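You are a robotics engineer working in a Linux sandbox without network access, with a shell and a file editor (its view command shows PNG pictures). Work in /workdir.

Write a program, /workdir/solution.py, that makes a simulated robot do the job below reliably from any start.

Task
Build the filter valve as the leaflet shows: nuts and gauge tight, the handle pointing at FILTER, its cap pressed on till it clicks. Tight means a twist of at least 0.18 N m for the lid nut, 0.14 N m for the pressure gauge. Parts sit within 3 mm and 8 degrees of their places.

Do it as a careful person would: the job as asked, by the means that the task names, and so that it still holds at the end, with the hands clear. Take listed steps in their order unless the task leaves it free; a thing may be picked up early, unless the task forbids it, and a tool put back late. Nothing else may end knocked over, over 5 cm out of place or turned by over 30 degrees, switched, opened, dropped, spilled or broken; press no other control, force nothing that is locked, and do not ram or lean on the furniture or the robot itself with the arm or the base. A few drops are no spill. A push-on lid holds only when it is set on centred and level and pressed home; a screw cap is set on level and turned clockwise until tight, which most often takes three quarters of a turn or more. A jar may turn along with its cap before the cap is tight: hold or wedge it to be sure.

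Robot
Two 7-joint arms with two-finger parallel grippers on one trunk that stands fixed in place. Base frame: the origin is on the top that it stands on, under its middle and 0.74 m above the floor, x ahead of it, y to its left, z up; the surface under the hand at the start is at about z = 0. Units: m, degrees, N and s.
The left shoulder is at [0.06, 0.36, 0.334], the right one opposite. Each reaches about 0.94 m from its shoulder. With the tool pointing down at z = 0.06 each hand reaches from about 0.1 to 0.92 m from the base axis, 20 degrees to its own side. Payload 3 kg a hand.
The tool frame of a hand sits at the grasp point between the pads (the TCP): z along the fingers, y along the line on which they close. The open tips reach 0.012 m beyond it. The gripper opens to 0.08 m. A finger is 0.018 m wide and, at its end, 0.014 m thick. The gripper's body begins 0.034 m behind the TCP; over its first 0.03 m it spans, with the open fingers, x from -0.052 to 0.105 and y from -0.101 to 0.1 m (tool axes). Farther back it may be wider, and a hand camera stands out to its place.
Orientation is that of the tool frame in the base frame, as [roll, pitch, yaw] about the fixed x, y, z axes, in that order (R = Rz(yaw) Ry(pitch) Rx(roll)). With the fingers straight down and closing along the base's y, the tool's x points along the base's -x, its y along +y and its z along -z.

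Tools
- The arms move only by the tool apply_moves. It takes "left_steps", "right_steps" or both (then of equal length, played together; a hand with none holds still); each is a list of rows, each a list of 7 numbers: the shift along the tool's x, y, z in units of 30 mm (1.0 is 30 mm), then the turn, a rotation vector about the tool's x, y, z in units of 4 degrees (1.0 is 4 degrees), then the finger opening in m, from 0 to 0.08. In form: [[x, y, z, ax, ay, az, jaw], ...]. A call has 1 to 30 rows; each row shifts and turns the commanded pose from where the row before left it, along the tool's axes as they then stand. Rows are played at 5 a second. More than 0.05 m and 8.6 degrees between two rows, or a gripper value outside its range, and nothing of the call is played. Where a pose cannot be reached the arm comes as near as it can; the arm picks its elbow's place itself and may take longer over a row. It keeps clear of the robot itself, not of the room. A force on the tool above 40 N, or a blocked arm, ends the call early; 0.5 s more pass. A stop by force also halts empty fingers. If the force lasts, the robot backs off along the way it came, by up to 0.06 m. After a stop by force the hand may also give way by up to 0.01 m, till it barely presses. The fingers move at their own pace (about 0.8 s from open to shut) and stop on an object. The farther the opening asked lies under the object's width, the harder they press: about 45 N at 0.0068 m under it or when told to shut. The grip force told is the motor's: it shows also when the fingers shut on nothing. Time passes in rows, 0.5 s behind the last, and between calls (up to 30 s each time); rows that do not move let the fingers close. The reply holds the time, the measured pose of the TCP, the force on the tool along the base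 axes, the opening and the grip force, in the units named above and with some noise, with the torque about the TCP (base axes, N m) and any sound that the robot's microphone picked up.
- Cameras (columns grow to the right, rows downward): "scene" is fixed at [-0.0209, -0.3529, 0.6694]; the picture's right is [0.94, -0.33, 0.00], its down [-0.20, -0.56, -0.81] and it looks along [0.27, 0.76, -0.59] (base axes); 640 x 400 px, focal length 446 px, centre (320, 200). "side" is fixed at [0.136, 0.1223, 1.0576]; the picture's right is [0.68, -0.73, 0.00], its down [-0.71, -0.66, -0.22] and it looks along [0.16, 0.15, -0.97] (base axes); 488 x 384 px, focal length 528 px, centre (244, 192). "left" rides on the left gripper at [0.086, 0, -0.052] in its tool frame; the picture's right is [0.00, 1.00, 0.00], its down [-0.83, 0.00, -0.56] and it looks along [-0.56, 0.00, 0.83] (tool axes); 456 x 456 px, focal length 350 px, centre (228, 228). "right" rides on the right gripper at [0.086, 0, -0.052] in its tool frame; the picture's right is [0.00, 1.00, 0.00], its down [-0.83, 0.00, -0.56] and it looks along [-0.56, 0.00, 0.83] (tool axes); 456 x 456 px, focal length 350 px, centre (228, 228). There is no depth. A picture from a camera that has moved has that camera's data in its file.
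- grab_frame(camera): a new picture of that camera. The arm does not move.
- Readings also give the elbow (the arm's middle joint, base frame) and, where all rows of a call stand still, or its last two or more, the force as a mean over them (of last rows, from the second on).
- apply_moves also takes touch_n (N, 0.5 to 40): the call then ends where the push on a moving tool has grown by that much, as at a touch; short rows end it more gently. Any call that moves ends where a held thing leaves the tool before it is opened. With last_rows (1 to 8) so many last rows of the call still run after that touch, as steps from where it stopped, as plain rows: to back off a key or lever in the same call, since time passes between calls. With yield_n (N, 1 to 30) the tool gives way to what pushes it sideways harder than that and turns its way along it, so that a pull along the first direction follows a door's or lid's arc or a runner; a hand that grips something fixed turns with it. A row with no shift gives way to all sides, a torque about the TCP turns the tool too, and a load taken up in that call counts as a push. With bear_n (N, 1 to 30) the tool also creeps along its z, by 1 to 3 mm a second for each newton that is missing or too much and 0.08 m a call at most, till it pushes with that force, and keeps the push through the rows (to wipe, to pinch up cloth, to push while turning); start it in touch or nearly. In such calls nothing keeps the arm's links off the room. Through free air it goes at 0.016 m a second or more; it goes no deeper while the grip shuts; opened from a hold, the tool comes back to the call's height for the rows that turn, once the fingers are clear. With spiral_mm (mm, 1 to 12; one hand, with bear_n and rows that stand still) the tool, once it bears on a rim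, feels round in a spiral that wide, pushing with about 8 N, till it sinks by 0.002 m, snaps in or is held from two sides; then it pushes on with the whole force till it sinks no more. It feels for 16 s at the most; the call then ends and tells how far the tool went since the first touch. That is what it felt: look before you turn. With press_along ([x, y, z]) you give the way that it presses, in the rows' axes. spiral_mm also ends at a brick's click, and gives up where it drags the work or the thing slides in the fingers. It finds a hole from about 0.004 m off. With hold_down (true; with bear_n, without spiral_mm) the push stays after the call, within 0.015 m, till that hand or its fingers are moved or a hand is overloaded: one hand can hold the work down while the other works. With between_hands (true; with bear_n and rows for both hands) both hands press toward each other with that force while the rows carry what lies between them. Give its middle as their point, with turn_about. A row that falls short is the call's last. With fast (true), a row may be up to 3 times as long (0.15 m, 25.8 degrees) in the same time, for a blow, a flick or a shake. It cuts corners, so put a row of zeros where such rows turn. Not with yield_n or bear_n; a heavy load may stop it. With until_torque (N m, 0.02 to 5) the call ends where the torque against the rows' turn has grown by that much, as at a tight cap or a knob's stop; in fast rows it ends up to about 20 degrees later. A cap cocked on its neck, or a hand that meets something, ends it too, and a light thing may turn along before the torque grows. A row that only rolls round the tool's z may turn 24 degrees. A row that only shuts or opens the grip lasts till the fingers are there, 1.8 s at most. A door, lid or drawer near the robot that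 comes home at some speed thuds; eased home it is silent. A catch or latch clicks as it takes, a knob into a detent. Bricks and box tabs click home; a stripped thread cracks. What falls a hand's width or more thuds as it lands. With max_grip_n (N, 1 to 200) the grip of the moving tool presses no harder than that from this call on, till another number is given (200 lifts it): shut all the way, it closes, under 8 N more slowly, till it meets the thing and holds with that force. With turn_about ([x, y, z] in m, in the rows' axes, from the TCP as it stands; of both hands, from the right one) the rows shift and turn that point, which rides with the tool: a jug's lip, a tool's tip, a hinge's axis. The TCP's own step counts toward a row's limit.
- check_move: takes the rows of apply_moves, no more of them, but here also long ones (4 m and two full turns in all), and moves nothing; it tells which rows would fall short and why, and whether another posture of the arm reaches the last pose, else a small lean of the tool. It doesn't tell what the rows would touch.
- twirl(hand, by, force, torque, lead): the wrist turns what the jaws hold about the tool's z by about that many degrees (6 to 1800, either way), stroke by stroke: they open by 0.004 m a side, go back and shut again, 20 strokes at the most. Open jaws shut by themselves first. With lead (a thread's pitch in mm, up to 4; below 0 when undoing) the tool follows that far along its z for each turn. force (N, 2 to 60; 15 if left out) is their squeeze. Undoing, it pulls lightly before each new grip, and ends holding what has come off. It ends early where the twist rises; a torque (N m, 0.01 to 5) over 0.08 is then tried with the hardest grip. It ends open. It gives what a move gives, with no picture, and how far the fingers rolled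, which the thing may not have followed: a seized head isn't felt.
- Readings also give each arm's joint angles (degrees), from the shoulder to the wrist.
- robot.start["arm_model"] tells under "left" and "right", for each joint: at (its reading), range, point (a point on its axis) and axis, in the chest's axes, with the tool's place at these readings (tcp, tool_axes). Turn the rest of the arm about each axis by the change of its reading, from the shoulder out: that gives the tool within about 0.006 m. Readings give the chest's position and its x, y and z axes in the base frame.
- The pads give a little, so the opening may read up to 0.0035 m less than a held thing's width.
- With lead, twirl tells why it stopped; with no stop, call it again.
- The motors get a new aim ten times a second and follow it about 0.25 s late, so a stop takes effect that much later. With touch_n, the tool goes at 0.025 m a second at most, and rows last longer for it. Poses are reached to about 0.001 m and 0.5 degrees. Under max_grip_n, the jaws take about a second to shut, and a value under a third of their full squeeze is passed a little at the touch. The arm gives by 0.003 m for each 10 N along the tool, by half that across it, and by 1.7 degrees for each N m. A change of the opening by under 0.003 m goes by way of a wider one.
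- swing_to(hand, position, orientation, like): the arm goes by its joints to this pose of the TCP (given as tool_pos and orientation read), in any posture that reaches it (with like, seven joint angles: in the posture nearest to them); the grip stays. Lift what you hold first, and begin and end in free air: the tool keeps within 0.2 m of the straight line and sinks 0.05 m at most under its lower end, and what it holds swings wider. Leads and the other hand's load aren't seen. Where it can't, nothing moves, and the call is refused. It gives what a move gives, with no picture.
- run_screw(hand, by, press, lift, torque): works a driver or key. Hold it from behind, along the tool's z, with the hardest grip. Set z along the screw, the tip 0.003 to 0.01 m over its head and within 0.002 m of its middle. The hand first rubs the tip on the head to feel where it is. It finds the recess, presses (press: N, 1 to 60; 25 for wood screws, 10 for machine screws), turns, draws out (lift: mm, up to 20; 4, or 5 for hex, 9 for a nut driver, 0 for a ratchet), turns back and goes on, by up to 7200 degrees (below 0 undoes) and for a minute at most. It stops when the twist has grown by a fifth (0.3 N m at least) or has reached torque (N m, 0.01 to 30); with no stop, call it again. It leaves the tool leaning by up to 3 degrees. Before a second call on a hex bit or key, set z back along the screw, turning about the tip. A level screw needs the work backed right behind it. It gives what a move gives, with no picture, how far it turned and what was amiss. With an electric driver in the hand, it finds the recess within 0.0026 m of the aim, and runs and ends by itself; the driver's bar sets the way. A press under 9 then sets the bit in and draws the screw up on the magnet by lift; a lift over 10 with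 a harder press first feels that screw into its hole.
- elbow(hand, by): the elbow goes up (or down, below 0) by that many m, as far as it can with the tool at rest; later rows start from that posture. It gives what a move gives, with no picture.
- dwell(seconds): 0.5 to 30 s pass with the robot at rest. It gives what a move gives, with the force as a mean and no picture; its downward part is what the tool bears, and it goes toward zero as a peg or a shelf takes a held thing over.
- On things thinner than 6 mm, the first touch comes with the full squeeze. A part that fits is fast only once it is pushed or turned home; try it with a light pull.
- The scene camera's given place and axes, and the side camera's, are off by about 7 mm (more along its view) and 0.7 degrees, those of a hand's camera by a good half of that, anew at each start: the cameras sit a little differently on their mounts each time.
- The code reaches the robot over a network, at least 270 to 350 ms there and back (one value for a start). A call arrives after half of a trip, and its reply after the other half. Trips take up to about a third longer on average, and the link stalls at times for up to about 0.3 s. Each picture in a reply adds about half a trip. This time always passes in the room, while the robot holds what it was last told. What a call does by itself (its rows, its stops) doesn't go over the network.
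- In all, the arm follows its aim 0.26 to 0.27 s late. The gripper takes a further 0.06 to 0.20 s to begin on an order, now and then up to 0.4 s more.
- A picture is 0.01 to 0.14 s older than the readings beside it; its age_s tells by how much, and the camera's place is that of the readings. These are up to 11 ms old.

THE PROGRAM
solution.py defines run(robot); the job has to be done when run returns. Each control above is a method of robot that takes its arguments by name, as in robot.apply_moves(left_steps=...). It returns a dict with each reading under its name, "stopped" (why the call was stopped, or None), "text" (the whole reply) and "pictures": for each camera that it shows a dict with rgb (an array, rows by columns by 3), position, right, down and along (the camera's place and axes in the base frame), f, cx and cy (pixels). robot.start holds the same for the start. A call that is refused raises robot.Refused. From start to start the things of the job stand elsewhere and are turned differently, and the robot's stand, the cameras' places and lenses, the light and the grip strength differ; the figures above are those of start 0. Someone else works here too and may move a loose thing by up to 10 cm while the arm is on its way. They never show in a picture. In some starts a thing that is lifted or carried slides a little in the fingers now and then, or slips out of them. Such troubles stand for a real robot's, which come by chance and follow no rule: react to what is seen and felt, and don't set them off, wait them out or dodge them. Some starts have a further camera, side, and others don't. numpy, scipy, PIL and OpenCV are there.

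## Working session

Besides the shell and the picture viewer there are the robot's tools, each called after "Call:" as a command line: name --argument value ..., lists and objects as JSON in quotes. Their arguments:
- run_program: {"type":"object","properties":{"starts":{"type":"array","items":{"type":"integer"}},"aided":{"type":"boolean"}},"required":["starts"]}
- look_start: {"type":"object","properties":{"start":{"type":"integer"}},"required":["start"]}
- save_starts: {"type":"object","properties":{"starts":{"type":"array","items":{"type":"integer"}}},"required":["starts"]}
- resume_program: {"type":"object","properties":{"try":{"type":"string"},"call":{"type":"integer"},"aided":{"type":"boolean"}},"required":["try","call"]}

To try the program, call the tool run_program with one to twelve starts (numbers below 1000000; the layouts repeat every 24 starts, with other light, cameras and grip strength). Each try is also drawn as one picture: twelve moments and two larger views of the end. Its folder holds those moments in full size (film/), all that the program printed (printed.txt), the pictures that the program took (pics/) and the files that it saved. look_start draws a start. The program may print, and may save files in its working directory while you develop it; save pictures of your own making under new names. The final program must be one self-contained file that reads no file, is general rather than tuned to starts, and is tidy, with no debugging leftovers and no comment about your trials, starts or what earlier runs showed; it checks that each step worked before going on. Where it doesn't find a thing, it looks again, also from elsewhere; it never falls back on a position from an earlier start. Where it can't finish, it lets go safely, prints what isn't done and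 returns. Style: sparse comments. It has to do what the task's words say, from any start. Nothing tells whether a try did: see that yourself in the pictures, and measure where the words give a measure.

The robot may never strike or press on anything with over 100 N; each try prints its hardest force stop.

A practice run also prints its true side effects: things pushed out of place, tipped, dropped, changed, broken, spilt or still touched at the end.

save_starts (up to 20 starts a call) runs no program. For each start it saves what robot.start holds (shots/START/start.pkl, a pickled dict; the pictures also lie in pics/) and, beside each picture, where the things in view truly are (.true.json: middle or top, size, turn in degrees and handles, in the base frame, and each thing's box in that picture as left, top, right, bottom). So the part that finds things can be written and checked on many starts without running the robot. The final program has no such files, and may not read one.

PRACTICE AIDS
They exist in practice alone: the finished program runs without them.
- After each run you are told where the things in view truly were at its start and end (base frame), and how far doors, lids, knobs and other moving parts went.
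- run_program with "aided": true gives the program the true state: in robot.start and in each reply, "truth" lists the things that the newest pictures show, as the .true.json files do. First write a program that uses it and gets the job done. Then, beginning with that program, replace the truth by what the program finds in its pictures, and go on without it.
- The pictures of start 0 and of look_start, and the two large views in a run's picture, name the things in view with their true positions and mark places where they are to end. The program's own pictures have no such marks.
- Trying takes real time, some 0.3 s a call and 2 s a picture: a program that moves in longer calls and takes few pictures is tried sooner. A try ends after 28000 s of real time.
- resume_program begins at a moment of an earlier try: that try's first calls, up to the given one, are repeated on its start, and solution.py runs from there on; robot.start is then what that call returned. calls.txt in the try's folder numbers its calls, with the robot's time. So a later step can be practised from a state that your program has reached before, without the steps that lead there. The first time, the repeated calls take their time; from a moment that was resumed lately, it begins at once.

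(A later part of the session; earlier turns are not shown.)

```bash
cd /workdir; cat src/30_vision.py src/35_find.py
```

```text
# ---------------------------------------------------------------- measuring in pictures

CAMERA_AT = np.array([0.0866, 0.0, -0.0524])
CAMERA_ALONG = np.array([-0.562, 0.0, 0.827])


def ramp(value, zero, one):
    return np.clip((value - zero) / (one - zero), 0, 1)


class Shot:
    """A picture of the hand camera; `mount` is the shared correction of its given place (mm, degrees)."""

    def __init__(self, picture, mount, gap):
        self.rgb, self.mount, self.gap = np.asarray(picture["rgb"]), mount, gap
        self.image = cv2.GaussianBlur((self.rgb / 255.0).astype(np.float32) ** 0.7, (0, 0), 0.7)
        self.f, self.centre = picture["f"], np.array([picture["cx"], picture["cy"]]) - 0.5
        u, _, vt = np.linalg.svd(np.array([picture["right"], picture["down"], picture["along"]], float).T)
        self.given = np.array(picture["position"], float), u @ vt
        right = np.array([0.0, 1.0, 0.0])
        axes = self.given[1] @ np.array([right, np.cross(CAMERA_ALONG, right), CAMERA_ALONG])
        self.tool = self.given[0] - axes @ CAMERA_AT, axes

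    def camera(self):
        eye, axes = self.given
        return eye + axes @ self.mount[:3] / 1000, axes @ from_rotvec(self.mount[3:])

    def project(self, points):
        eye, axes = self.camera()
        seen = (points - eye) @ axes
        return seen[..., :2] / np.maximum(seen[..., 2:], 1e-3) * self.f + self.centre

    def on_level(self, pixels, z):
        eye, axes = self.camera()
        xy = (np.asarray(pixels, float) - self.centre) / self.f
        rays = np.concatenate([xy, np.ones(xy.shape[:-1] + (1,))], -1) @ axes.T
        return eye + rays * ((z - eye[2]) / np.minimum(rays[..., 2], -1e-3))[..., None]

    def sample(self, pixels, image=None):
        pixels = np.asarray(pixels, np.float32)
        return cv2.remap(self.image if image is None else image, pixels[..., 0], pixels[..., 1],
                         cv2.INTER_LINEAR, borderMode=cv2.BORDER_REPLICATE)

    @cached_property
    def colours(self):
        """How much each pixel is of each colour, judged against the mat round it."""
        log = np.log(cv2.GaussianBlur(self.rgb.astype(np.float32), (0, 0), 0.7) + 6)
        green, warm, light = log[..., 1] - (log[..., 0] + log[..., 2]) / 2, log[..., 0] - log[..., 2], log.mean(2)
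        sure = (green > 0.07) & (abs(warm - 0.05) < 0.3)
        if sure.sum() > 2000:
            green, warm = green - np.median(green[sure]) + 0.125, warm - np.median(warm[sure])
        plain = ramp(abs(warm), 0.3, 0.17)
        mat, grey = plain * ramp(green, 0.055, 0.095), plain * ramp(green, 0.095, 0.055)
        light -= ndimage.uniform_filter(light * mat, 101) / (ndimage.uniform_filter(mat, 101) + 1e-4)
        found = {"white": plain * ramp(green, 0.12, 0.08) * ramp(light, 0.15, 0.35), "dark": grey * ramp(light, 0.4, 0.2),
                 "red": ramp(warm, 0.25, 0.45) * ramp(green, 0.05, -0.04), "blue": ramp(warm, -0.25, -0.45),
                 "yellow": ramp(warm, 0.3, 0.5) * ramp(green, 0.04, 0.11), "brass": ramp(warm, 0.05, 0.25),
                 "mat": mat * ramp(light, 0.45, 0.3), "grey": ramp(green, 0.11, 0.06) * ramp(light, -0.3, 0.0) * plain}
        found["dull"] = np.maximum(plain * ramp(light, 0.4, 0.2), ramp(light, -0.2, -0.5))
        found["other"] = plain * np.maximum(grey, ramp(abs(light), 0.15, 0.4))
        return found

    @cached_property
    def open_view(self):
        """A picture that is 1 where the table can be seen past the fingers."""
        pixels = np.stack(np.meshgrid(*map(np.arange, self.rgb.shape[1::-1])), -1)
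        return self.shows(self.on_level(pixels.reshape(-1, 2), 0.0)).reshape(pixels.shape[:2]).astype(np.float32)

    def shows(self, points, others=()):
        """Which points lie in the picture and behind neither a finger nor one of the other parts."""
        pixels = self.project(points)
        clear = ((pixels > 5) & (pixels < np.array(self.rgb.shape[1::-1]) - 6)).all(-1)
        eye = self.camera()[0]
        origin, axes = self.tool
        start, run = (eye - origin) @ axes, (points - eye) @ axes + 1e-12
        for side in (-1, 1):
            for half, inner, outer, back, front in ((0.0105, -0.0005, 0.017, -0.013, 0.0135),
                                                    (0.0125, 0.003, 0.032, -0.05, -0.008)):
                corners = np.array([[-half, side * (self.gap / 2 + inner), back],
                                    [half, side * (self.gap / 2 + outer), front]])
                cuts = (corners[:, None] - start) / run
                clear &= cuts.min(0).max(-1) > np.minimum(cuts.max(0).min(-1), 1.0)
        for other in others:
            clear &= ~hidden((points - other.p) @ other.R, (eye - other.p) @ other.R, other.shape.solids, 0.002)
        return clear


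def hidden(points, eye, solids, grow):
    """Whether the line of sight to each point passes through an upright cylinder."""
    run = (eye - points)[:, None]
    off = points[:, None, :2] - solids[:, :2]
    a, b = (run[..., :2] ** 2).sum(-1) + 1e-12, (off * run[..., :2]).sum(-1)
    root = b * b - a * ((off ** 2).sum(-1) - (solids[:, 2] + grow) ** 2)
    half = np.sqrt(np.maximum(root, 0))
    low, high = [(z - points[:, None, 2]) / run[..., 2] for z in (solids[:, 3] - grow, solids[:, 4] + grow)]
    enter = np.maximum(np.maximum((-b - half) / a, np.minimum(low, high)), 0)
    return ((root > 0) & (enter < np.minimum((-b + half) / a, np.maximum(low, high)))).any(1)


def visible_edges(shot, part, others=()):
    """The part's edge points in view (own frame), their pixels and the edges' normals in the picture."""
    eye = (shot.camera()[0] - part.p) @ part.R
    points, tangents = part.shape.edges(eye)
    keep = ~hidden(points, eye, part.shape.opaque, -0.0007) & shot.shows(part.p + points @ part.R.T, others)
    points, tangents = points[keep], tangents[keep]
    pixels = shot.project(part.p + points @ part.R.T)
    along = shot.project(part.p + (points + 1e-4 * tangents) @ part.R.T) - pixels
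    return points, pixels, along[:, ::-1] * [1, -1] / (np.linalg.norm(along, axis=1, keepdims=True) + 1e-12)


def find_edges(shot, pixels, normals, reach):
    """Offset and strength of the likeliest edge within `reach` pixels along each normal."""
    steps = np.arange(-reach - 1, reach + 1.01, 0.25)
    profile = shot.sample(pixels[:, None] + normals[:, None] * steps[:, None])
    slope = np.linalg.norm(profile[:, 4:] - profile[:, :-4], axis=2)
    slope = ndimage.gaussian_filter1d(slope, 1.0, axis=1, mode="nearest")
    steps = steps[3:-3]
    before, middle, after = slope[:, :-2], slope[:, 1:-1], slope[:, 2:]
    peaks = np.where((middle >= after) & (middle > before), middle, 0)
    best = np.arange(len(pixels)), np.argmax(peaks * np.exp(-0.5 * (steps / reach) ** 2), 1)
    bend = np.minimum(before[best] - 2 * middle[best] + after[best], -1e-9)
    return steps[best[1]] + np.clip(0.125 * (before[best] - after[best]) / bend, -0.25, 0.25), peaks[best]


def square(span, step, axes=np.eye(3)[:2]):
    ticks = np.arange(-int(span / step), int(span / step) + 1) * step
    return np.stack(np.meshgrid(ticks, ticks), -1).reshape(-1, 2) @ axes


def search(shot, part, shifts, turns=(np.eye(3),), others=(), pivot=0.0):
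    """Shift the part, and turn it about a point of its axis, to where its edges best match the picture."""
    p, R = part.p, part.R
    step = np.linalg.norm(shifts[1] - shifts[0]) * shot.f / np.linalg.norm(shot.given[0] - p)
    soft = cv2.GaussianBlur(shot.image, (0, 0), max(0.5, 0.4 * step))
    best = (-1.0, p, R)
    for change in turns:
        part.R = R @ change
        part.p = p + pivot * (R - part.R)[:, 2]
        points, _, normals = visible_edges(shot, part, others)
        if len(points) < 12:
            continue
        thin = slice(None, None, 1 + len(points) // 260)
        pixels = shot.project(part.p + shifts[:, None] + points[thin] @ part.R.T)
        across, along = (np.linalg.norm(shot.sample(pixels + way, soft) - shot.sample(pixels - way, soft), axis=2)
                         for way in (normals[thin], normals[thin, ::-1] * [1, -1]))
        score = np.sqrt(np.clip(across - 1.5 * along, 0, 0.25)).mean(1)
        if score.max() > best[0]:
            best = (score.max(), part.p + shifts[score.argmax()], part.R)
    _, part.p, part.R = best


def fit(shots, part, free, others=(), reaches=(3, 2, 1.5, 1.2), frame=None, calibrate=False):
    """Refine the part's pose on its edges. `free` lists shifts (0-2) and turns (3-5) along `frame`'s axes.

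    Returns the share of edge points that lie on an edge in the pictures."""
    frame = np.eye(3) if frame is None else frame
    free, mount = list(free), shots[0].mount
    p, R, first_mount = part.p, part.R, mount.copy()

    def place(x):
        change = np.zeros(6)
        change[free] = x[:len(free)]
        part.p, part.R = p + frame @ change[:3] / 1000, from_rotvec(frame @ change[3:]) @ R
        if calibrate:
            mount[:] = first_mount + x[len(free):]

    def misses(x):
        place(x)
        return np.concatenate([((shot.project(part.p + points @ part.R.T) - goals) * normals).sum(1)
                               for shot, points, goals, normals in marks])

    x = np.zeros(len(free) + 6 * calibrate)
    for reach in reaches:
        marks, strengths = [], []
        for shot in shots:
            points, pixels, normals = visible_edges(shot, part, others)
            if len(points):
                offsets, strength = find_edges(shot, pixels, normals, reach)
                marks.append((shot, points, pixels + normals * offsets[:, None], normals))
                strengths.append(strength)
        if sum(map(len, strengths)) < 12:
            return 0.0
        trust = np.clip((np.concatenate(strengths) - 0.012) / 0.035, 0, 1)
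        miss = misses(x)
        J = np.stack([(misses(x + 0.01 * e) - miss) / 0.01 for e in np.eye(len(x))], 1)
        move = np.zeros(len(x))
        for _ in range(5):
            weight = trust / (1 + ((miss + J @ move) / (reach / 3)) ** 2)
            move = -np.linalg.solve(J.T @ (weight[:, None] * J) + 0.05 * np.eye(len(x)), J.T @ (weight * miss))
        x += move
        miss = misses(x)
    return float(np.mean((abs(miss) < 0.9) * trust))


def fit_mount(shots, body):
    """Find the camera's true place on the hand, and the body's pose, from several views of the body."""
    mount, p, R, points = shots[0].mount, body.p, body.R, body.shape.points[::6]

    def misses(x):
        body.p, body.R, mount[:] = p + [x[0] / 1000, x[1] / 1000, 0], turn(2, x[2]) @ R, x[3:]
        off = np.array([shot.project(body.p + points @ body.R.T) for shot in shots]) - goals
        return np.r_[off.ravel(), mount / [4, 4, 4, 0.4, 0.4, 0.4]]

    goals = []
    for shot in shots:
        seen = Part("body", p, heading(R[:, 0]))
        search(shot, seen, np.vstack([square(0.021, 0.0015) + [0, 0, z] for z in (0, -0.007, 0.007)]), turn(2, [-2, 0, 2]))
        fit([shot], seen, [0, 1, 2, 5], reaches=(4, 3, 2, 1.5))
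        goals.append(shot.project(seen.p + points @ seen.R.T))
    misses(optimize.least_squares(misses, np.r_[0, 0, 0, mount], loss="soft_l1").x)
    return fit(shots, body, body.freedom, calibrate=True, reaches=(4, 3, 2, 1.5, 1.2, 1.2))


# ---------------------------------------------------------------- finding things

COUNTS = {"body": 1, "lid": 1, "rotor": 1, "gasket": 1, "handle": 1, "gauge": 1, "collar": 1, "seat": 2, "cap": 1,
          "nut": 4, "spring": 1}

# Rings round a part's axis (radii and height in mm) and the colour that each has from above.
LOOKS = {
    "body": [("dark", 0, 58, 55), ("mat", 115, 125, 55)],
    "lid": [("dark", 0, 58, 14), ("mat", 66, 76, 14)],
    "rotor": [("white", 18, 48, 8), ("mat", 56, 66, 8)],
    "gasket": [("red", 48.5, 52, 5), ("mat", 58, 66, 5)],
    "handle": [("blue", 10.5, 13.5, 18), ("dull", 0, 4, 18), ("mat", 22, 32, 18)],
    "gauge": [("white", 0, 8, 30), ("white", 8, 17, 30), ("mat", 27, 35, 30)],
    "collar": [("white", 11, 19, 8), ("dull", 0, 5, 8), ("mat", 25, 31, 8)],
    "seat": [("yellow", 11, 15.5, 8), ("dull", 0, 5, 8), ("mat", 21, 27, 8)],
    "cap": [("red", 0, 10, 11), ("mat", 17, 24, 11)],
    "nut": [("grey", 7.5, 10.5, 16), ("brass", 0, 5.5, 16), ("mat", 18, 25, 16)],
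    "spring": [("other", 10, 15, 12), ("dull", 0, 8, 12), ("mat", 21, 27, 12)],
}


def likely_places(shot, kind, step=0.002):
    """Places where the picture has the part's colours, with a score from 0 to 1."""
    ticks = np.arange(-0.3, 0.3, step)
    plane = np.stack(np.meshgrid(ticks, ticks, [0.0]), -1)[:, :, 0] + shot.on_level(shot.centre, 0.0)
    score = 1.0
    for colour, inner, outer, z in LOOKS[kind]:
        pixels = shot.project(plane + [0, 0, z / 1000])
        seen = shot.sample(pixels, shot.open_view)
        reach = np.arange(-outer // 2, outer // 2 + 2) * step * 1000
        radius = np.hypot(*np.meshgrid(reach[abs(reach) <= outer], reach[abs(reach) <= outer]))
        band = ((radius >= inner) & (radius <= outer)).astype(np.float32)
        share, part = (cv2.filter2D(m, -1, band / band.sum()) for m in (seen, seen * shot.sample(pixels, shot.colours[colour])))
        score = score * part / np.maximum(share, 0.6 if colour == "mat" else 0.9)
    peaks = (score > 0.2) & (score == ndimage.maximum_filter(score, 15))
    return sorted(zip(score[peaks], plane[peaks]), key=lambda peak: -peak[0])


def settle(shot, part, span, others=()):
    """Match a part of any turn near its supposed place; returns the quality of the fit."""
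    if part.kind != "handle":
        search(shot, part, square(span, max(0.001, span / 30)), others=others)
        fit([shot], part, [0, 1], others)
    if part.kind in PERIODS:
        turns = np.arange(0, PERIODS[part.kind], 30 if part.kind == "spring" else 2.5)
        solids = part.shape.solids
        tops = (solids[:, None, [0, 1, 4]] + 0.7 * solids[:, None, 2:3] * unit(np.arange(0, 360, 45))).reshape(-1, 3)
        tops = part.p + tops @ (part.R @ turn(2, turns)).transpose(0, 2, 1)
        bare = np.where(shot.shows(tops.reshape(-1, 3)).reshape(len(turns), -1),
                        shot.sample(shot.project(tops), shot.colours["mat"]), 0.1).mean(1)
        turns = turns[bare < bare.min() + 0.04] if part.kind in ("body", "lid", "handle") else turns
        search(shot, part, square(span if part.kind == "handle" else 0.0015, 0.0015), turn(2, turns), others)
    return fit([shot], part, part.freedom, others)


def sightings(shot, kinds):
    """Parts that a picture from above seems to show, each with a score from its colours and its edges."""
    found = []
    for kind in kinds:
        for score, place in likely_places(shot, kind)[:COUNTS[kind] + 2]:
            part = Part(kind, place)
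            part.score = score * settle(shot, part, 0.014 if kind in ("body", "lid") else 0.003)
            found.append(part)
    return found


def choose(candidates, wanted, chosen=()):
    """Add the best candidates of each kind that do not overlap what is already chosen."""
    chosen = list(chosen)
    for part in sorted(candidates, key=lambda part: -part.score):
        taken = np.vstack([c.cylinders() for c in chosen] + [np.zeros((0, 5))])
        free = np.linalg.norm(taken[:, :2] - part.p[:2], axis=1) > taken[:, 2] + 0.6 * part.shape.solids[0, 2]
        if free.all() and part.score > 0.25 and sum(c.kind == part.kind for c in chosen) < wanted[part.kind]:
            chosen.append(part)
    return chosen


def obstacle_heights(shots, parts, grid, cell):
    """Heights of whatever else stands on the table: the leaflet slopes away, the rest is taken as upright."""
    def seen(colour):
        return np.max([shot.sample(shot.project(grid), shot.open_view * cv2.blur(shot.colours[colour], (5, 5)))
                       for shot in shots], axis=0)

    def patches(colour, size):
        return ndimage.binary_dilation(ndimage.binary_opening(seen(colour) > 0.6, np.ones((size, size))), np.ones((11, 5)))

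    free = (seen("mat") > 0.5) | (grid[..., 0] < 0.2)
    for x, y, r, _, top in (cylinder for part in parts for cylinder in part.cylinders()):
        free |= np.hypot(grid[..., 0] - x, grid[..., 1] - y) < r + 0.006 + 0.2 * top
    taken = ndimage.binary_opening(~free, np.ones((2, 2)))
    along = grid[..., 0] - np.maximum.accumulate(np.where(taken, -1.0, grid[..., 0]), axis=0)
    bulk = ndimage.maximum_filter(ndimage.distance_transform_edt(taken) * cell, 13)
    leaflet = patches("grey", 2) & ~patches("brass", 7)
    upright = np.where(bulk < 0.04, 1.5 * bulk + 0.01, 0.125 * ~leaflet)
    return np.where(taken, np.clip(np.maximum(1.4 * along, upright), 0, 0.27), 0)
```

```bash
cd /workdir; cat src/40_arm.py src/50_look.py
```

```text
# ---------------------------------------------------------------- room and motion

def box_points(x, y, z, spacing=0.011):
    """Points on the sides and the front face of a box in the tool frame."""
    grid = np.meshgrid(*[np.linspace(a, b, int(np.ceil(abs(b - a) / s)) + 1)
                         for (a, b), s in zip((x, y, z), (spacing, spacing, 2 * spacing))])
    points = np.stack(grid, -1).reshape(-1, 3)
    return points[np.isin(points[:, 0], x) | np.isin(points[:, 1], y) | (points[:, 2] == max(z))]


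PALM = np.vstack([box_points((-0.031, 0.031), (-0.101, 0.101), (-0.078, -0.034)),
                  box_points((-0.052, -0.04), (-0.019, 0.019), (-0.08, -0.04)),
                  box_points((0.072, 0.107), (-0.015, 0.015), (-0.07, -0.036))])


def finger_points(gap):
    tip = box_points((-0.009, 0.009), (gap / 2, gap / 2 + 0.014), (-0.008, 0.012), 0.009)
    shank = box_points((-0.011, 0.011), (gap / 2 + 0.01, gap / 2 + 0.026), (-0.034, -0.02))
    one = np.vstack([tip, shank])
    return np.vstack([one, one * [1, -1, 1]])


class Room:
    """What the arm has to keep clear of: the parts, and a height map of everything else on the table."""

    CELL = 0.008
    LOW, HIGH = np.array([-0.2, -0.6, 0.0]), np.array([0.88, 1.1, 0.4])
    # The trunk, which leans back, as upright cylinders.
    MAST = np.array([(x, 0, 0.04, 0, 0.11) for x in (-0.05, 0, 0.035)]
                    + [(-0.03 * k, 0, 0.025, 0, 0.16 + 0.15 * k) for k in range(7)])

    def __init__(self):
        self.parts = []
        ticks = [np.arange(a, b, self.CELL) for a, b in zip(self.LOW, self.HIGH)]
        self.grid = np.stack(np.meshgrid(*ticks[:2], [0.0], indexing="ij"), -1)[:, :, 0]
        self.levels = ticks[2]
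        self.set_heights(np.where(self.grid[..., 0] > 0.5, 0.27, 0.12))

    def set_heights(self, heights):
        solid = (heights[..., None] > 0) & (self.levels <= heights[..., None])
        self.field = ((ndimage.distance_transform_edt(~solid) - ndimage.distance_transform_edt(solid))
                      * self.CELL - self.CELL / 2).astype(np.float32)

    def clearance(self, points, skip=()):
        """Distance of each point from the nearest obstacle other than the table, up to 0.15 m."""
        flat = points.reshape(-1, 3).astype(np.float32)
        gap = ndimage.map_coordinates(self.field, (flat - self.LOW).T / self.CELL, order=1, mode="nearest")
        gap = np.minimum(gap + np.maximum(flat[:, 2] - self.HIGH[2], 0), 0.15)
        low, high = flat.min(0) - 0.15, flat.max(0) + 0.15
        for x, y, r, _, top in np.vstack([self.MAST] + [p.cylinders() for p in self.parts if p not in skip]).tolist():
            if low[0] < x < high[0] and low[1] < y < high[1] and top > low[2]:
                out, up = np.hypot(flat[:, 0] - x, flat[:, 1] - y) - r, flat[:, 2] - top
                gap = np.minimum(gap, np.where((out > 0) & (up > 0), np.hypot(out, up), np.maximum(out, up)))
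        return gap.reshape(points.shape[:-1])


class Trouble(Exception):
    """A step did not work as it should."""


class OutOfReach(Trouble):
    pass


class Missing(Trouble):
    pass


class BodyMoved(Trouble):
    pass


class Journey:
    """Finds postures to swing through on the way to a goal, clear of the room and with the hand about upright."""

    def __init__(self, arm, goal):
        self.arm, self.kin, self.need = arm, arm.kin, 0.04
        self.ends = np.array([arm.q, goal])
        self.places, (self.own, self.room) = arm.kin.tool(self.ends)[0], arm.gaps(self.ends)

    def margins(self, q):
        """How much more clearance than needed the postures have; near the ends of the way less is needed."""
        own, room = self.arm.gaps(q)
        away = np.linalg.norm(self.kin.tool(q)[0][..., None, :] - self.places, axis=-1)
        need = (np.minimum(self.room - 0.004, 0.8 * self.room) + 0.25 * away).min(-1).clip(max=self.need)
        return np.stack([own - min(0.015, self.own.min() - 0.003), room - need], -1)

    def clear(self, a, b):
        q = np.linspace(a, b, int(abs(b - a).max() / 3) + 3)
        return self.margins(q).min() > 0 and self.kin.tool(q)[1][:, 2, 2].max() < -0.6

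    def length(self, a, b):
        return max(abs(b - a)[:6].max(), 0.4 * abs(b - a)[6], 200 * np.linalg.norm(np.subtract(*self.kin.tool([a, b])[0])))

    def branch(self, tree, toward, count):
        """A new leaf: straight above the root at first, later a random one that tends up and to the other end."""
        if count < 3:
            p, R = self.kin.tool(tree[0][0])
            return tree[0] + [self.kin.follow(tree[0], p + [0, 0, 0.06 * (count + 1)], R)[0][0]]
        dice = self.arm.dice
        stem = tree[dice.integers(len(tree))]
        leaves = stem[-1] + dice.normal(size=(max(4, 400 // count), 7)) * dice.uniform(6, 30)
        p, R = self.kin.tool(leaves)
        merit = (np.minimum(p[:, 2], 0.26) - 0.4 * R[:, 2, 2] - np.linalg.norm(leaves - toward, axis=1) / 1000
                 - (self.kin.slack(leaves).min(1) < 4))
        return stem + [leaves[merit.argmax()]]

    def explore(self):
        if self.clear(*self.ends):
            return list(self.ends)
        trees = [[[end]] for end in self.ends]
        for count in range(500):
            side = count % 2
            new = self.branch(trees[side], self.ends[1 - side], count // 2)
            if self.kin.slack(new[-1]).min() < 3 or not self.clear(*new[-2:]):
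                continue
            trees[side].append(new)
            for near in sorted(trees[1 - side], key=lambda way: np.linalg.norm(way[-1] - new[-1]))[:3]:
                if self.clear(new[-1], near[-1]):
                    return self.shorten(near + new[::-1] if side else new + near[::-1])
        return None

    def shorten(self, way, longest=np.inf):
        short = [way[0]]
        while len(way) > 1:
            way = way[next(k for k in range(len(way) - 1, 0, -1)
                           if k == 1 or (self.length(way[0], way[k]) < longest and self.clear(way[0], way[k]))):]
            short.append(way[0])
        return short

    def faults(self, q):
        p, R = self.kin.tool(q)
        height = p[..., 2] + R[..., 2, :] @ self.arm.load.mean(0)
        return np.concatenate([40 * (R @ self.arm.upward)[..., :2], 70 * (height[..., None] - 0.07),
                               1200 * np.minimum(self.margins(q) - 0.014, 0), 2 * np.minimum(self.kin.slack(q) - 7, 0)], -1)

    def level_out(self, way):
        """Bend a way toward carrying the load upright and low."""
        q = np.vstack([np.linspace(a, b, int(self.length(a, b) / 8) + 2)[:-1] for a, b in zip(way, way[1:])] + [way[-1]])
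        spring = np.kron(np.diff(np.eye(len(q)), 1, axis=0), np.diag([0.6] * 6 + [0.25]))
        for damping in np.linspace(0.2, 2, 10 if len(q) > 2 else 0):
            f = self.faults(q[1:-1, None] + 0.5 * np.eye(8, 7, -1))
            J = np.vstack([linalg.block_diag(*((f[:, 1:] - f[:, :1]) / 0.5).transpose(0, 2, 1)), spring[:, 7:-7]])
            step = np.linalg.solve(J.T @ J + damping * np.eye(J.shape[1]), J.T @ np.r_[f[:, 0].ravel(), spring @ q.ravel()])
            q[1:-1] -= step.reshape(-1, 7) / max(1, abs(step).max() / 5)
        return list(q)

    def way(self):
        best = way = self.explore()
        if way and len(self.arm.load):
            self.need = 0.03
            for _ in range(5):
                way = self.level_out(way)
                if all(self.clear(a, b) for a, b in zip(way, way[1:])):
                    best = self.shorten(way, 26)
                way = self.shorten(way, 15)
        return best


class Arm:
    def __init__(self, robot, hand, state, room):
        self.robot, self.hand, self.state, self.room = robot, hand, state, room
        self.kin = Kinematics(robot.start, hand)
        self.aim, self.jaw = self.pose, 0.08
        self.mount = np.zeros(6)
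        self.other = None
        self.load, self.upward = np.zeros((0, 3)), None
        self.dice = np.random.default_rng(0)

    def read(self, name):
        return np.array(self.state[f"{self.hand}_{name}"], float)

    @property
    def pose(self):
        return self.read("tool_pos"), Rotation.from_euler("xyz", self.read("orientation"), degrees=True).as_matrix()

    @property
    def q(self):
        return self.read("joint angles")

    @property
    def gap(self):
        return float(self.read("finger_gap"))

    def call(self, control, **arguments):
        reply = getattr(self.robot, control)(**arguments)
        self.state.update(reply)
        return reply

    def shot(self):
        picture = self.robot.grab_frame(camera=self.hand)["pictures"][self.hand]
        return Shot(picture, self.mount, self.gap)

    def rows(self, stops):
        """Rows through the given (place, axes, opening) stops, from the commanded pose on."""
        rows, (p0, R0) = [], self.aim
        for p, R, jaw in stops:
            rows.append([*(R0.T @ (p - p0) / 0.03).tolist(), *(rotvec(R0.T @ R) / 4).tolist(), float(jaw)])
            p0, R0 = p, R
        return {f"{self.hand}_steps": rows}

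    def play(self, stops, **guards):
        """Play the stops; returns why the call was stopped, if it was."""
        for first in range(0, len(stops), 30):
            batch, start = stops[first:first + 30], self.aim
            stopped = self.call("apply_moves", **self.rows(batch), **guards)["stopped"]
            self.aim, self.jaw = batch[-1][:2], batch[-1][2]
            if stopped or guards.keys() & {"bear_n", "yield_n"}:
                self.aim = self.pose
                if np.linalg.norm(rotvec(start[1].T @ batch[-1][1])) < 0.1 and "yield_n" not in guards:
                    self.aim = self.aim[0], start[1]
            if stopped:
                return stopped
        return None

    def path(self, p, R=None, step=0.02, jaw=None, ease=True, start=None):
        """Stops along a straight line that slow down toward its end."""
        p0, R0 = start or self.aim
        p, R = np.asarray(p, float), R0 if R is None else R
        twist = rotvec(R0.T @ R)
        count = max(np.linalg.norm(p - p0) / step, np.linalg.norm(twist) / 7, 1)
        if ease and np.linalg.norm(p - p0) > 0.004:
            shares = np.sin(np.linspace(0, np.pi / 2, int(np.ceil(1.6 * count)) + 3)[1:])
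        else:
            shares = np.linspace(0, 1, int(np.ceil(count - 1e-6)) + 1)[1:]
        return [(p0 + s * (p - p0), R0 @ from_rotvec(s * twist), self.jaw if jaw is None else jaw) for s in shares]

    def line(self, p, R=None, step=0.02, jaw=None, ease=True, **guards):
        return self.play(self.path(p, R, step, jaw, ease), **guards)

    def move(self, *way, **settings):
        """A line that nothing should stop."""
        if self.line(*way, **settings):
            raise Trouble("the arm was stopped on its way")

    def draw_back(self, distance, step=0.012):
        p, R = self.aim
        self.move(p - distance * R[:, 2], step=step)

    def grip(self, jaw, force=200):
        return self.play([(*self.aim, jaw)] * 2, max_grip_n=force)

    def can_follow(self, *poses):
        reply = self.robot.check_move(**self.rows([(p, R, self.jaw) for p, R in poses]))
        return "fall short" not in reply["text"]

    def gaps(self, q, hand=True):
        """Clearance of postures from the robot itself and from the room."""
        balls = self.kin.balls(q)
        own = np.minimum(ball_gap(balls, balls, LIMB, TRUNK) - 0.042,
                         ball_gap(balls, self.other.kin.balls(self.other.q), ~TRUNK))
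        links = (BALL_LINK > 2) & ((BALL_LINK < 7) | (BALL_AT[:, 2] < -0.11))
        points, radii = balls[..., links, :], BALL_RADIUS[links]
        if hand:
            p, R = self.kin.tool(q)
            carried = np.vstack([PALM[::5], finger_points(self.gap)[::4], self.load])
            points = np.concatenate([points, p[..., None, :] + carried @ np.swapaxes(R, -1, -2)], -2)
            radii = np.r_[radii, np.zeros(len(carried))]
        return own, (np.minimum(self.room.clearance(points), points[..., 2]) - radii).min(-1)

    def swing(self, start, goal, longest=60.0):
        """Swing from posture to posture in legs, short enough to keep the arm on the checked way."""
        span = abs(goal - start)[:6].max()
        if span <= longest:
            p, R = self.kin.tool(goal)
            try:
                reply = self.call("swing_to", hand=self.hand, position=p.tolist(), like=goal.tolist(),
                                  orientation=Rotation.from_matrix(R).as_euler("xyz", degrees=True).tolist())
                self.aim = self.pose if reply["stopped"] else (p, R)
                if reply["stopped"]:
                    raise Trouble("the arm was stopped on its way")
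                return True
            except self.robot.Refused:
                if span < 5:
                    return False
        stops = np.linspace(start, goal, max(2, int(np.ceil(span / longest))) + 1)
        return all(self.swing(a, b) for a, b in zip(stops, stops[1:]))

    def travel(self, goal):
        way = Journey(self, goal).way()
        return way is not None and all(self.swing(a, b) for a, b in zip(way, way[1:]))

    def plans(self, options, opening, skip=(), floor=0.0008):
        """Rank (poses, cost) options: swing to the first pose, then go through the others by rows."""
        places, axes = (np.array([[pose[k] for pose in poses] for poses, _ in options]) for k in (0, 1))
        hand = np.vstack([PALM, finger_points(opening)])
        wanted = np.r_[np.full(len(PALM), 0.016), np.full(len(hand) - len(PALM), 0.008)]
        points = places[:, :, None] + hand @ np.swapaxes(axes, -1, -2)
        spare = np.where(points[..., 2] < floor, -9, self.room.clearance(points, skip) / wanted).min((1, 2)).clip(max=1)
        costs = np.array([cost for _, cost in options]) + 3 * (1 - spare) ** 2 + 4 * (spare < 0.25)
        found, tried = [], 0
        for k in np.argsort(costs):
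            if tried >= 24 or (tried >= 6 and costs[k] > min(f[0] for f in found) + 0.5):
                break
            first = self.kin.postures(places[k, 0], axes[k, 0]) if spare[k] > 0.05 else []
            if not len(first):
                continue
            chain, good = [first], True
            for p, R in options[k][0][1:]:
                q, arrived = self.kin.follow(chain[-1], p, R)
                chain, good = chain + [q], good & arrived
            chain = np.array(chain)
            own, room = (gap.min(0) for gap in self.gaps(chain, hand=False))
            slack = self.kin.slack(chain).min((0, 2))
            good &= (slack > 3) & (own > 0.004) & (room > 0.01)
            cost = (costs[k] + 1.5 * np.clip(1 - slack / 20, 0, 1) ** 2 + 1.5 * np.clip(1 - own / 0.04, 0, 1) ** 2
                    + 2 * np.clip(1 - room / 0.06, 0, 1) ** 2 + np.linalg.norm(chain[:2] - first, axis=2).max(0) / 80
                    + np.linalg.norm((first - self.q) * [1, 1, 1, 1, 1, 1, 0.4], axis=1) / 500
                    + (first[:, 1] / 110) ** 4 + 0.5 * (first[:, 2] / 120) ** 2)
            chosen = []
            for i in np.flatnonzero(good)[np.argsort(cost[good])]:
                if len(chosen) < 3 and all(abs(first[i] - first[j]).max() > 40 for j in chosen):
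                    chosen.append(i)
                    found.append((cost[i], k, first[i]))
            tried += bool(chosen)
        return sorted(found, key=lambda f: f[0])

    def approach(self, options, opening, **limits):
        """Go to the first pose of the best option that the arm can carry out; returns that option's poses."""
        for _, k, posture in self.plans(options, opening, **limits)[:12]:
            poses = options[k][0]
            if self.travel(posture):
                self.aim = poses[0]
                if len(poses) == 1 or self.can_follow(*poses[1:]):
                    return poses
        raise OutOfReach("no way for the arm to get there")


def descent(p, R, back):
    return [(p - back * R[:, 2], R), (p, R)]
# ---------------------------------------------------------------- keeping track of the table

LOOKOUTS = np.array([(0.12, 0.7), (0.4, 0.72), (0.42, 0.42), (0.42, 0.12), (0.4, -0.18), (0.16, -0.14), (0.17, 0.12)])
SECOND_LOOKOUTS = np.array([(0.3, -0.35), (0.3, -0.05), (0.5, 0.27), (0.3, 0.27), (0.3, 0.56), (0.5, 0.57),
                            (0.3, 0.9), (0.0, 0.6)])
PARKED = np.array([-50.0, -35, 0, 125, 0, 90, -45])
ALL_YAWS = np.arange(0, 360, 10)


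class Lookout:
    def __init__(self, robot):
        state = dict(robot.start)
        self.room = Room()
        self.arm, self.helper = (Arm(robot, hand, state, self.room) for hand in ("left", "right"))
        self.arm.other, self.helper.other = self.helper, self.arm
        self.body, self.middle, self.fitted = None, None, {}
        self.held, self.hold, self.looks = None, None, None

    def loose(self, kind=None):
        return [part for part in self.room.parts if part is not self.body and kind in (None, part.kind)]

    def wanted(self):
        """How many parts of each kind should still be lying on the table."""
        used = [kind for kind, _ in self.fitted.values()] + ["body"] + ([self.held.kind] if self.held else [])
        return {kind: count - used.count(kind) for kind, count in COUNTS.items()}

    def view(self, target, distance, yaws, leans):
        """Take a picture of a place from the handiest of the given directions."""
        options = [([(target - R @ (CAMERA_AT + distance * CAMERA_ALONG), R)], 0.4 * rank)
                   for rank, lean in enumerate(leans) for R in tool_axes(yaws, lean)]
        self.arm.approach(options, self.arm.gap, floor=0.03)
        self.arm.move(*self.arm.aim)
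        return self.arm.shot()

    def overviews(self, places, height=0.43):
        for x, y in places:
            try:
                yield self.view(np.array([x, y, 0.0]), height, ALL_YAWS[::2], (-34, -24, -14))
            except OutOfReach:
                continue

    def map_obstacles(self, shots):
        self.room.set_heights(obstacle_heights(shots, self.room.parts, self.room.grid, self.room.CELL))

    def survey(self):
        """Find the body, calibrate the hand camera on it, then find the other parts and the obstacles."""
        shots, seen = [], []
        for places in (LOOKOUTS, SECOND_LOOKOUTS):
            new = list(self.overviews(places))
            shots, seen = shots + new, seen + [part for shot in new for part in sightings(shot, ("body", "lid"))]
            self.map_obstacles(shots)
            if any(self.calibrate(part) for part in choose(seen, {"body": 2, "lid": 1}) if part.kind == "body"):
                break
        else:
            raise Trouble("the valve body was not found")
        self.room.parts, self.middle = [self.body], self.body.p
        self.take_stock(shots)
        ends = [end(self.room.parts, key=lambda part: part.p[1]).p[:2] for end in (min, max)]
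        new = list(self.overviews([xy for xy in ends if not LOOKOUTS[:, 1].min() - 0.05 < xy[1] < LOOKOUTS[:, 1].max() + 0.05]))
        self.take_stock(new)
        self.map_obstacles(shots + new)

    def calibrate(self, body):
        """Correct the hand camera's given place from several views of the body; tells whether they fit."""
        shots = []
        for yaw, lean, distance, aside in ((180, -34, 0.26, 0), (180, 0, 0.21, 0.05), (270, 0, 0.21, -0.05),
                                           (0, 0, 0.21, 0.05), (90, 0, 0.21, -0.05)):
            yaws = yaw + np.arange(-30, 31, 15) if shots else ALL_YAWS[::2]
            try:
                shots.append(self.view(body.at(z=60) + aside * unit(yaw + 90), distance, yaws, (lean, lean - 10)))
            except OutOfReach:
                continue
            if len(shots) == 1:
                settle(shots[0], body, 0.11)
        quality = len(shots) > 2 and fit_mount(shots, body)
        note("calibrated", self.arm.mount, body.p, body.yaw, quality)
        if quality > 0.62:
            self.body = body
            return True
        self.arm.mount[:] = 0
        return False

    def take_stock(self, shots):
        """Bring the list of loose parts up to date; those far from the rest are likely a neighbour's."""
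        wanted, seen = self.wanted(), []
        for shot in shots:
            for part in self.loose():
                if shot.shows(part.p + part.shape.radius * unit(ALL_YAWS[::4]), [self.body]).all():
                    part.score = min(part.score, 0.3)
            seen += sightings(shot, [kind for kind in wanted if wanted[kind]])
        for part in seen:
            part.score /= 1 + (np.linalg.norm(part.p - self.middle) / 0.7) ** 8
        self.room.parts = choose(self.loose() + seen, wanted, [self.body])

    def find(self, kind, *last_seen):
        """Look for a missing part round where it was last seen, then over the whole table."""
        near = [p[:2] + offset for offset in ((0, 0), (0.06, 0.1), (-0.06, -0.1)) for p in last_seen]
        for shot in self.overviews(near + [*LOOKOUTS, *SECOND_LOOKOUTS]):
            self.take_stock([shot])
            note("looked for", kind, [(p.p[:2].round(3).tolist(), round(p.score, 2)) for p in self.loose(kind)])
            if len(self.loose(kind)) == self.wanted()[kind]:
                return
        raise Missing(f"the {kind} was not found")

    def find_body(self):
        place = self.body.p, self.body.R
        for shot in self.overviews([place[0][:2] + offset for offset in ((0, 0), (0, 0.08), (0, -0.08), (-0.08, 0))], 0.4):
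            quality = settle(shot, self.body, 0.12, [self.held_in(shot)] if self.held else [])
            note("looked for the body", self.body.p, self.body.yaw, quality)
            if quality > 0.45:
                return
            self.body.p, self.body.R = place
        raise Missing("the valve body was not found")

    def held_in(self, shot):
        """The held part, set to where the hand had it in this picture."""
        p, R = shot.tool
        self.held.p, self.held.R = p + R @ self.hold[0], R @ self.hold[1]
        return self.held

    def measure_body(self, shot):
        """Match the body near where it was, and farther off if that does not fit well."""
        body, others = self.body, [self.held_in(shot)] if self.held else []
        place, best = (body.p, body.R), (0.0, body.p, body.R)
        for span, step, swing in ((0.003, 0.001, 2), (0.015, 0.0015, 16)):
            body.p, body.R = place
            search(shot, body, square(span, step), turn(2, np.arange(-swing, swing + 1, 1000 * step)), others)
            best = max(best, (fit([shot], body, body.freedom, others), body.p, body.R), key=lambda match: match[0])
            if best[0] > 0.62:
                break
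        quality, body.p, body.R = best
        note("body", (body.p - place[0])[:2] * 1000, wrap(body.yaw - heading(place[1][:, 0])), quality)
        if quality < 0.42:
            body.p, body.R = place
            raise BodyMoved("the body is not where it was")

    def seen_height(self, shot, kind, at, span=8):
        """The height at which a part shows on its place of the body, and the quality of that match."""
        part = Part(kind, (0, 0), self.body.yaw)
        part.p = self.body.at(*at)
        turns = turn(2, np.arange(0, 360, 30 if kind == "spring" else 360))
        search(shot, part, np.arange(-span, span + 0.1, 0.5)[:, None] * [0, 0, 0.001], turns)
        quality = fit([shot], part, [2, 5] if kind in PERIODS else [2])
        note("seen", kind, "at", 1000 * part.p[2], "for", float(at[2]), wrap(part.yaw - self.body.yaw), quality)
        return 1000 * part.p[2], quality
```

```bash
cd /workdir; cat src/55_hands.py
```

```text
# ---------------------------------------------------------------- picking and placing

# In mm: width between the pads, height of the TCP and of the pads' contact over the foot, lowest fingertip height.
GRASPS = {"gasket": (22, 18.6, 11.5, 6.2), "rotor": (10.5, 88, 85, 70), "seat": (34.6, 13.4, 4.5, 1.2),
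          "spring": (29.4, 15, 10, 1.2), "lid": (49, 55, 49, 30), "nut": (24.6, 15, 9, 1.2), "gauge": (42, 26, 21, 8),
          "collar": (42.6, 13.4, 4.5, 1.2), "handle": (30, 15, 10, 1.2), "cap": (24.6, 13.4, 6.5, 1.2)}
PLAY = 0.012
KEYED = ("gasket", "rotor", "lid", "handle")


class Handler(Lookout):
    def grasp_options(self, part, back):
        """Grasps of a loose part; tilted ones are for places that the upright hand cannot reach."""
        width, height, contact, lowest = np.array(GRASPS[part.kind]) / 1000
        yaws = part.yaw + np.array([90, 270]) if part.kind in ("rotor", "handle") else np.arange(0, 360, 15)
        onward = np.zeros(len(yaws))
        if part.kind in ("lid", "handle"):
            there = self.body.at(z=200)
            slacks = [self.arm.kin.slack(self.arm.kin.postures(there, R)).min(1).max(initial=0)
                      for R in tool_axes(yaws - part.yaw + self.body.yaw)]
            onward = 3 * np.clip(1 - np.array(slacks) / 30, 0, 1) ** 2
        options = []
        for lean in (0, -10, 10, -20, 20, -30, 30):
            for roll in (0, -8, 8, -15, 15, -22, 22) if part.kind == "handle" else (0,):
                drop = -(finger_points(width + PLAY) @ tool_axes(0, lean, roll).T)[:, 2].min()
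                for R, later in zip(tool_axes(yaws, lean, roll), onward):
                    p = part.p + [0, 0, contact] - (height - contact) * R[:, 2]
                    p[2] = max(p[2], lowest + drop)
                    options.append((descent(p, R, back), np.hypot(lean, roll) / 14 + 3 if lean or roll else later))
        return options

    def pick(self, part):
        arm, width = self.arm, GRASPS[part.kind][0] / 1000
        back = 0.035 if part.kind == "rotor" else 0.06
        p, R = arm.approach(self.grasp_options(part, back), width + PLAY, skip=[part])[1]
        arm.grip(0.08)
        before = part.p, part.yaw
        quality = settle(arm.shot(), part, 0.009, [self.body])
        note("located", part.kind, part.p, part.yaw, quality, "moved", (part.p - before[0])[:2] * 1000,
             wrap(part.yaw - before[1], PERIODS.get(part.kind, 1)), "tilt", np.degrees(np.arccos(-R[2, 2])))
        if quality < 0.35:
            self.room.parts.remove(part)
            self.find(part.kind, before[0])
            raise Trouble(f"the {part.kind} had been moved")
        spin = wrap(part.yaw - before[1], PERIODS[part.kind]) if part.kind in ("rotor", "handle") else 0.0
        if abs(spin) > 10:
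            raise Trouble(f"the {part.kind} had been turned")
        p, R = part.p + turn(2, spin) @ (p - before[0]), turn(2, spin) @ R
        arm.move(p - 0.03 * R[:, 2], R, jaw=width + PLAY)
        if arm.line(p - (arm.pose[0] - arm.aim[0]) * [1, 1, 0], step=0.005, touch_n=5):
            raise Trouble("the fingers met something")
        place, axes = arm.pose
        arm.grip(0.0)
        note("gripped", arm.gap * 1000, arm.read("gripper_force"), arm.read("ft_force"))
        if not -0.004 < arm.gap - width < 0.003:
            raise Trouble(f"the fingers did not close on the {part.kind} as they should")
        offset = axes.T @ (part.p - place)
        offset[1] -= (offset + axes[2] * GRASPS[part.kind][2] / 1000)[1]
        self.carry(part, offset, axes.T @ part.R)
        self.learn_hold(arm.shot())
        arm.draw_back(back)

    def carry(self, part, offset, axes):
        self.held, self.hold = part, (offset, axes)
        self.room.parts.remove(part)
        self.arm.load, self.arm.upward = offset + part.shape.footprint @ axes.T, axes[:, 2]

    def take(self, kind):
        """Get a part of this kind upright into the hand."""
        if not self.loose(kind):
            self.find(kind)
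        *nearer, last = sorted(self.loose(kind), key=lambda part: np.linalg.norm(part.p - self.body.p))
        for part in nearer:
            try:
                self.pick(part)
                break
            except OutOfReach:
                continue
        else:
            self.pick(last)
        if self.hold[1][2, 2] > -0.999:
            part = self.held
            self.set_aside()
            self.pick(part)
            if self.hold[1][2, 2] > -0.999:
                raise Trouble(f"the {kind} cannot be taken upright")

    def set_aside(self):
        """Put the held part down where the upright hand can take it."""
        arm, part = self.arm, self.held
        spots = self.room.grid[::3, ::3].reshape(-1, 3)
        reach = np.linalg.norm((spots - arm.kin.shoulder)[:, :2], axis=1)
        spots = spots[(reach > 0.32) & (reach < 0.6) & (spots[:, 0] > 0.2)]
        room = np.minimum(self.room.clearance(spots + [0, 0, 0.004]) - part.shape.radius,
                          self.room.clearance(spots + [0, 0, 0.05]) - 0.08)
        spots, room = spots[room > 0.01], room[room > 0.01]
        cost = 3 * np.clip(1 - room / 0.05, 0, 2) ** 2 + np.linalg.norm(spots - arm.pose[0], axis=1)
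        options = [(descent(self.tool_for(spots[k], R), R, 0.05), cost[k]) for k in np.argsort(cost)[:12]
                   for R in turn(2, ALL_YAWS[::2]) @ self.hold[1].T]
        if not options:
            raise OutOfReach("no free place on the table")
        arm.approach(options, arm.gap + PLAY, floor=-0.002)
        self.put_down()

    def put_down(self):
        """Lower the held part on to the table and let go of it."""
        arm, part = self.arm, self.held
        for height, step, touch in ((0.006, 0.008, 5), (-0.002, 0.001, 3)):
            drop = self.foot_height() / 1000 - height
            if drop > 0.001 and arm.line(arm.aim[0] - [0, 0, drop], step=step, ease=step > 0.001, touch_n=touch):
                break
        note("put down", self.foot_height())
        p, R = arm.pose
        part.p, part.R = (p + R @ self.hold[0]) * [1, 1, 0], turn(2, heading((R @ self.hold[1])[:, 0]))
        self.room.parts.append(part)
        self.let_go(0.05)

    def let_go(self, rise):
        arm = self.arm
        arm.grip(min(arm.gap + PLAY, 0.08))
        self.held, arm.load = None, np.zeros((0, 3))
        arm.draw_back(rise)

    def seen_hold(self, shot, hold, span=0.0):
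        """How the part shows between the fingers, matched from `hold` on; and the quality of the match."""
        part, (p, R) = self.held, shot.tool
        part.p, part.R = p + R @ hold[0], R @ hold[1]
        level = part.R @ turn(2, heading(part.R.T @ R[:, 1]) - 90)
        if span:
            tilts = [part.R.T @ from_rotvec(angle * R[:, 1]) @ part.R for angle in np.arange(-12, 13, 2)]
            search(shot, part, square(span, 0.0006, R.T[::2]), tilts, pivot=GRASPS[part.kind][2] / 1000)
        if part.kind in PERIODS:
            spins = np.arange(-180, 180, 15) if part.kind == "spring" else np.arange(-15, 16, 1.5) * bool(span)
            search(shot, part, square(0.0006, 0.0006, R.T[::2]), turn(2, np.unique(spins)))
        quality = fit([shot], part, [0, 1, 2, 4] + [5] * (part.kind in PERIODS), frame=level)
        return (R.T @ (part.p - p), R.T @ part.R), quality

    def learn_hold(self, shot):
        """Remember how the part shows in the fingers while it still stands on the table."""
        self.looks = seen, quality = self.seen_hold(shot, self.hold)
        if self.held.kind in PERIODS:
            self.hold = self.hold[0], self.hold[1] @ turn(2, heading((self.hold[1].T @ seen[1])[:, 0]))
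        note("hold", self.held.kind, self.hold[0] * 1000, "seen", (seen[0] - self.hold[0]) * 1000, rotvec(seen[1] @ self.hold[1].T).round(1), quality)

    def check_hold(self, shot):
        """Follow the part if it has slid in the fingers."""
        before, usual = self.looks
        seen, quality = self.seen_hold(shot, before)
        if quality < 0.9 * usual:
            seen, quality = max((seen, quality), self.seen_hold(shot, before, 0.006), key=lambda match: match[1])
        shift, twist = seen[0] - before[0], seen[1] @ before[1].T
        note("slid", self.held.kind, shift * 1000, rotvec(twist).round(1), quality, usual)
        if quality < 0.5 * usual:
            raise Trouble(f"the {self.held.kind} does not sit in the fingers as it should")
        if np.linalg.norm(shift) < 0.0007 and abs(rotvec(twist)[1]) < 1.5:
            shift, twist = 0.0, from_rotvec(rotvec(twist) * [0, 0, 1])
        self.hold, self.looks = (self.hold[0] + shift, twist @ self.hold[1]), (seen, usual)

    def tool_for(self, foot, R):
        return foot - R @ self.hold[0]

    def foot_height(self):
        p, R = self.arm.pose
        return 1000 * (p + R @ self.hold[0])[2]

    def level(self, R):
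        """The tool's axes nearest to R in which the held part is upright and turned like the body."""
        axes = R @ self.hold[1]
        yaw = heading((axes[:, 0] + np.cross(axes[:, 1], [0, 0, 1])))
        if self.held.kind in KEYED:
            yaw += wrap(self.body.yaw - yaw, PERIODS[self.held.kind])
        return turn(2, yaw) @ self.hold[1].T

    def bring(self, spot, entry, final, sweep=0):
        """Hover with the held part over a spot of the body, turned like the body; returns the tool's axes."""
        arm, body, kind = self.arm, self.body, self.held.kind
        yaws = body.yaw + np.arange(0, 360, PERIODS[kind]) if kind in KEYED else ALL_YAWS
        options = [(stroke_poses(self.tool_for(body.at(*spot, final), R), R, (entry - final + 22) / 1000, sweep), 0.0)
                   for R in turn(2, yaws) @ self.hold[1].T]
        R = arm.approach(options, arm.gap + PLAY, skip=[body] * (not sweep))[0][1]
        arm.move(*arm.aim)
        shot = arm.shot()
        self.check_hold(shot)
        self.measure_body(shot)
        return self.level(R)

    def lower(self, spot, R, gates, final, press):
        """Lower the held part over `spot`, slowly at the heights where it has to enter; tells whether it touched."""
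        arm, lag = self.arm, np.zeros(3)
        stages = [(gates[0] + 12, 3), (gates[0] + 4, 2)]
        for gate in gates:
            stages += [(gate + 3, 3), (gate - 3, 1)]
        stages += [(final + 2.5, 3), (final - 3, 1)] if press else [(final, 3)]
        for z, step in stages:
            if self.foot_height() < z + 2:
                continue
            goal = self.tool_for(self.body.at(*spot, z), R)
            stopped = arm.line(goal - lag, R, step=step / 1000, ease=False, touch_n=8)
            note("  down", float(z), self.foot_height(), ((arm.pose[0] - goal) * 1000)[:2].round(1), arm.read("ft_force"), bool(stopped))
            if stopped:
                self.check_grip()
                return True
            lag = 0.5 * (arm.pose[0] - arm.aim[0]) * [1, 1, 0]
        return False

    def check_grip(self):
        if self.arm.gap < GRASPS[self.held.kind][0] / 1000 - 0.005:
            raise Trouble(f"the {self.held.kind} slipped out of the fingers")

    def bear(self, R, angles=(0, 0, 0, 0), **how):
        """Bear on the held part, turning it by the given angles; tells whether it sank."""
        arm, before = self.arm, self.foot_height()
        foot = arm.aim[0] + arm.aim[1] @ self.hold[0]
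        stops = [(self.tool_for(foot, axes), axes, arm.jaw) for axes in turn(2, angles) @ R]
        arm.call("apply_moves", **arm.rows(stops), **how)
        arm.aim = arm.pose
        note("  bore", str(how), float(angles[-1]), before, self.foot_height(), (arm.pose[0] + arm.pose[1] @ self.hold[0] - foot)[:2] * 1000, rotvec(arm.pose[1] @ R.T).round(1), arm.read("ft_force"))
        return self.foot_height() < before - 1.2

    def coax(self, R, centred):
        """Get a stuck part to sink: by giving way, by turning it to and fro, or by feeling round for the hole."""
        if self.bear(R, bear_n=8, yield_n=2):
            return True
        if centred:
            for first, last in ((0, 3), (3, -3), (-3, 7), (7, -7), (-7, 0)):
                if self.bear(R, np.linspace(first, last, abs(last - first) + 1), bear_n=3):
                    return True
        return self.bear(R, (0, 0), bear_n=8, spiral_mm=3)

    def insert(self, spot, R, gates, final, press=True):
        """Lower the held part till it rests at `final` mm, or with no `press` till it is there in free air."""
        arm, kind = self.arm, self.held.kind
        for _ in range(4):
            touched = self.lower(spot, R, gates, final, press)
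            if press and not touched:
                raise Trouble(f"the {kind} met nothing where it should rest")
            if self.foot_height() > final + 1.5:
                if not self.coax(R, kind in ("gasket", "lid", "handle") and self.foot_height() < gates[0] - 4):
                    break
                p, axes = arm.pose
                self.body.p = self.body.p + (p + axes @ self.hold[0] - self.body.at(*spot)) * [1, 1, 0]
                R = turn(2, rotvec(axes @ R.T)[2]) @ R
            if self.foot_height() < final + 1.5:
                return R
        raise Trouble(f"the {kind} did not go into its place")

    def record(self, name, kind, at):
        self.fitted[name] = kind, at
        self.body.shape = Assembly(self.fitted.values())

    def stand_off(self, height):
        """Let go, rise till the TCP is `height` mm over the table and take a picture."""
        self.let_go(height / 1000 - self.arm.aim[0][2])
        self.arm.grip(0.08)
        return self.arm.shot()


def stroke_poses(p, R, back, sweep):
    """Down to a place, and there clockwise through `sweep` degrees."""
    return [(p + [0, 0, back], R)] + [(p, turn(2, -angle) @ R) for angle in np.arange(0, sweep + 1, 30)]
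```

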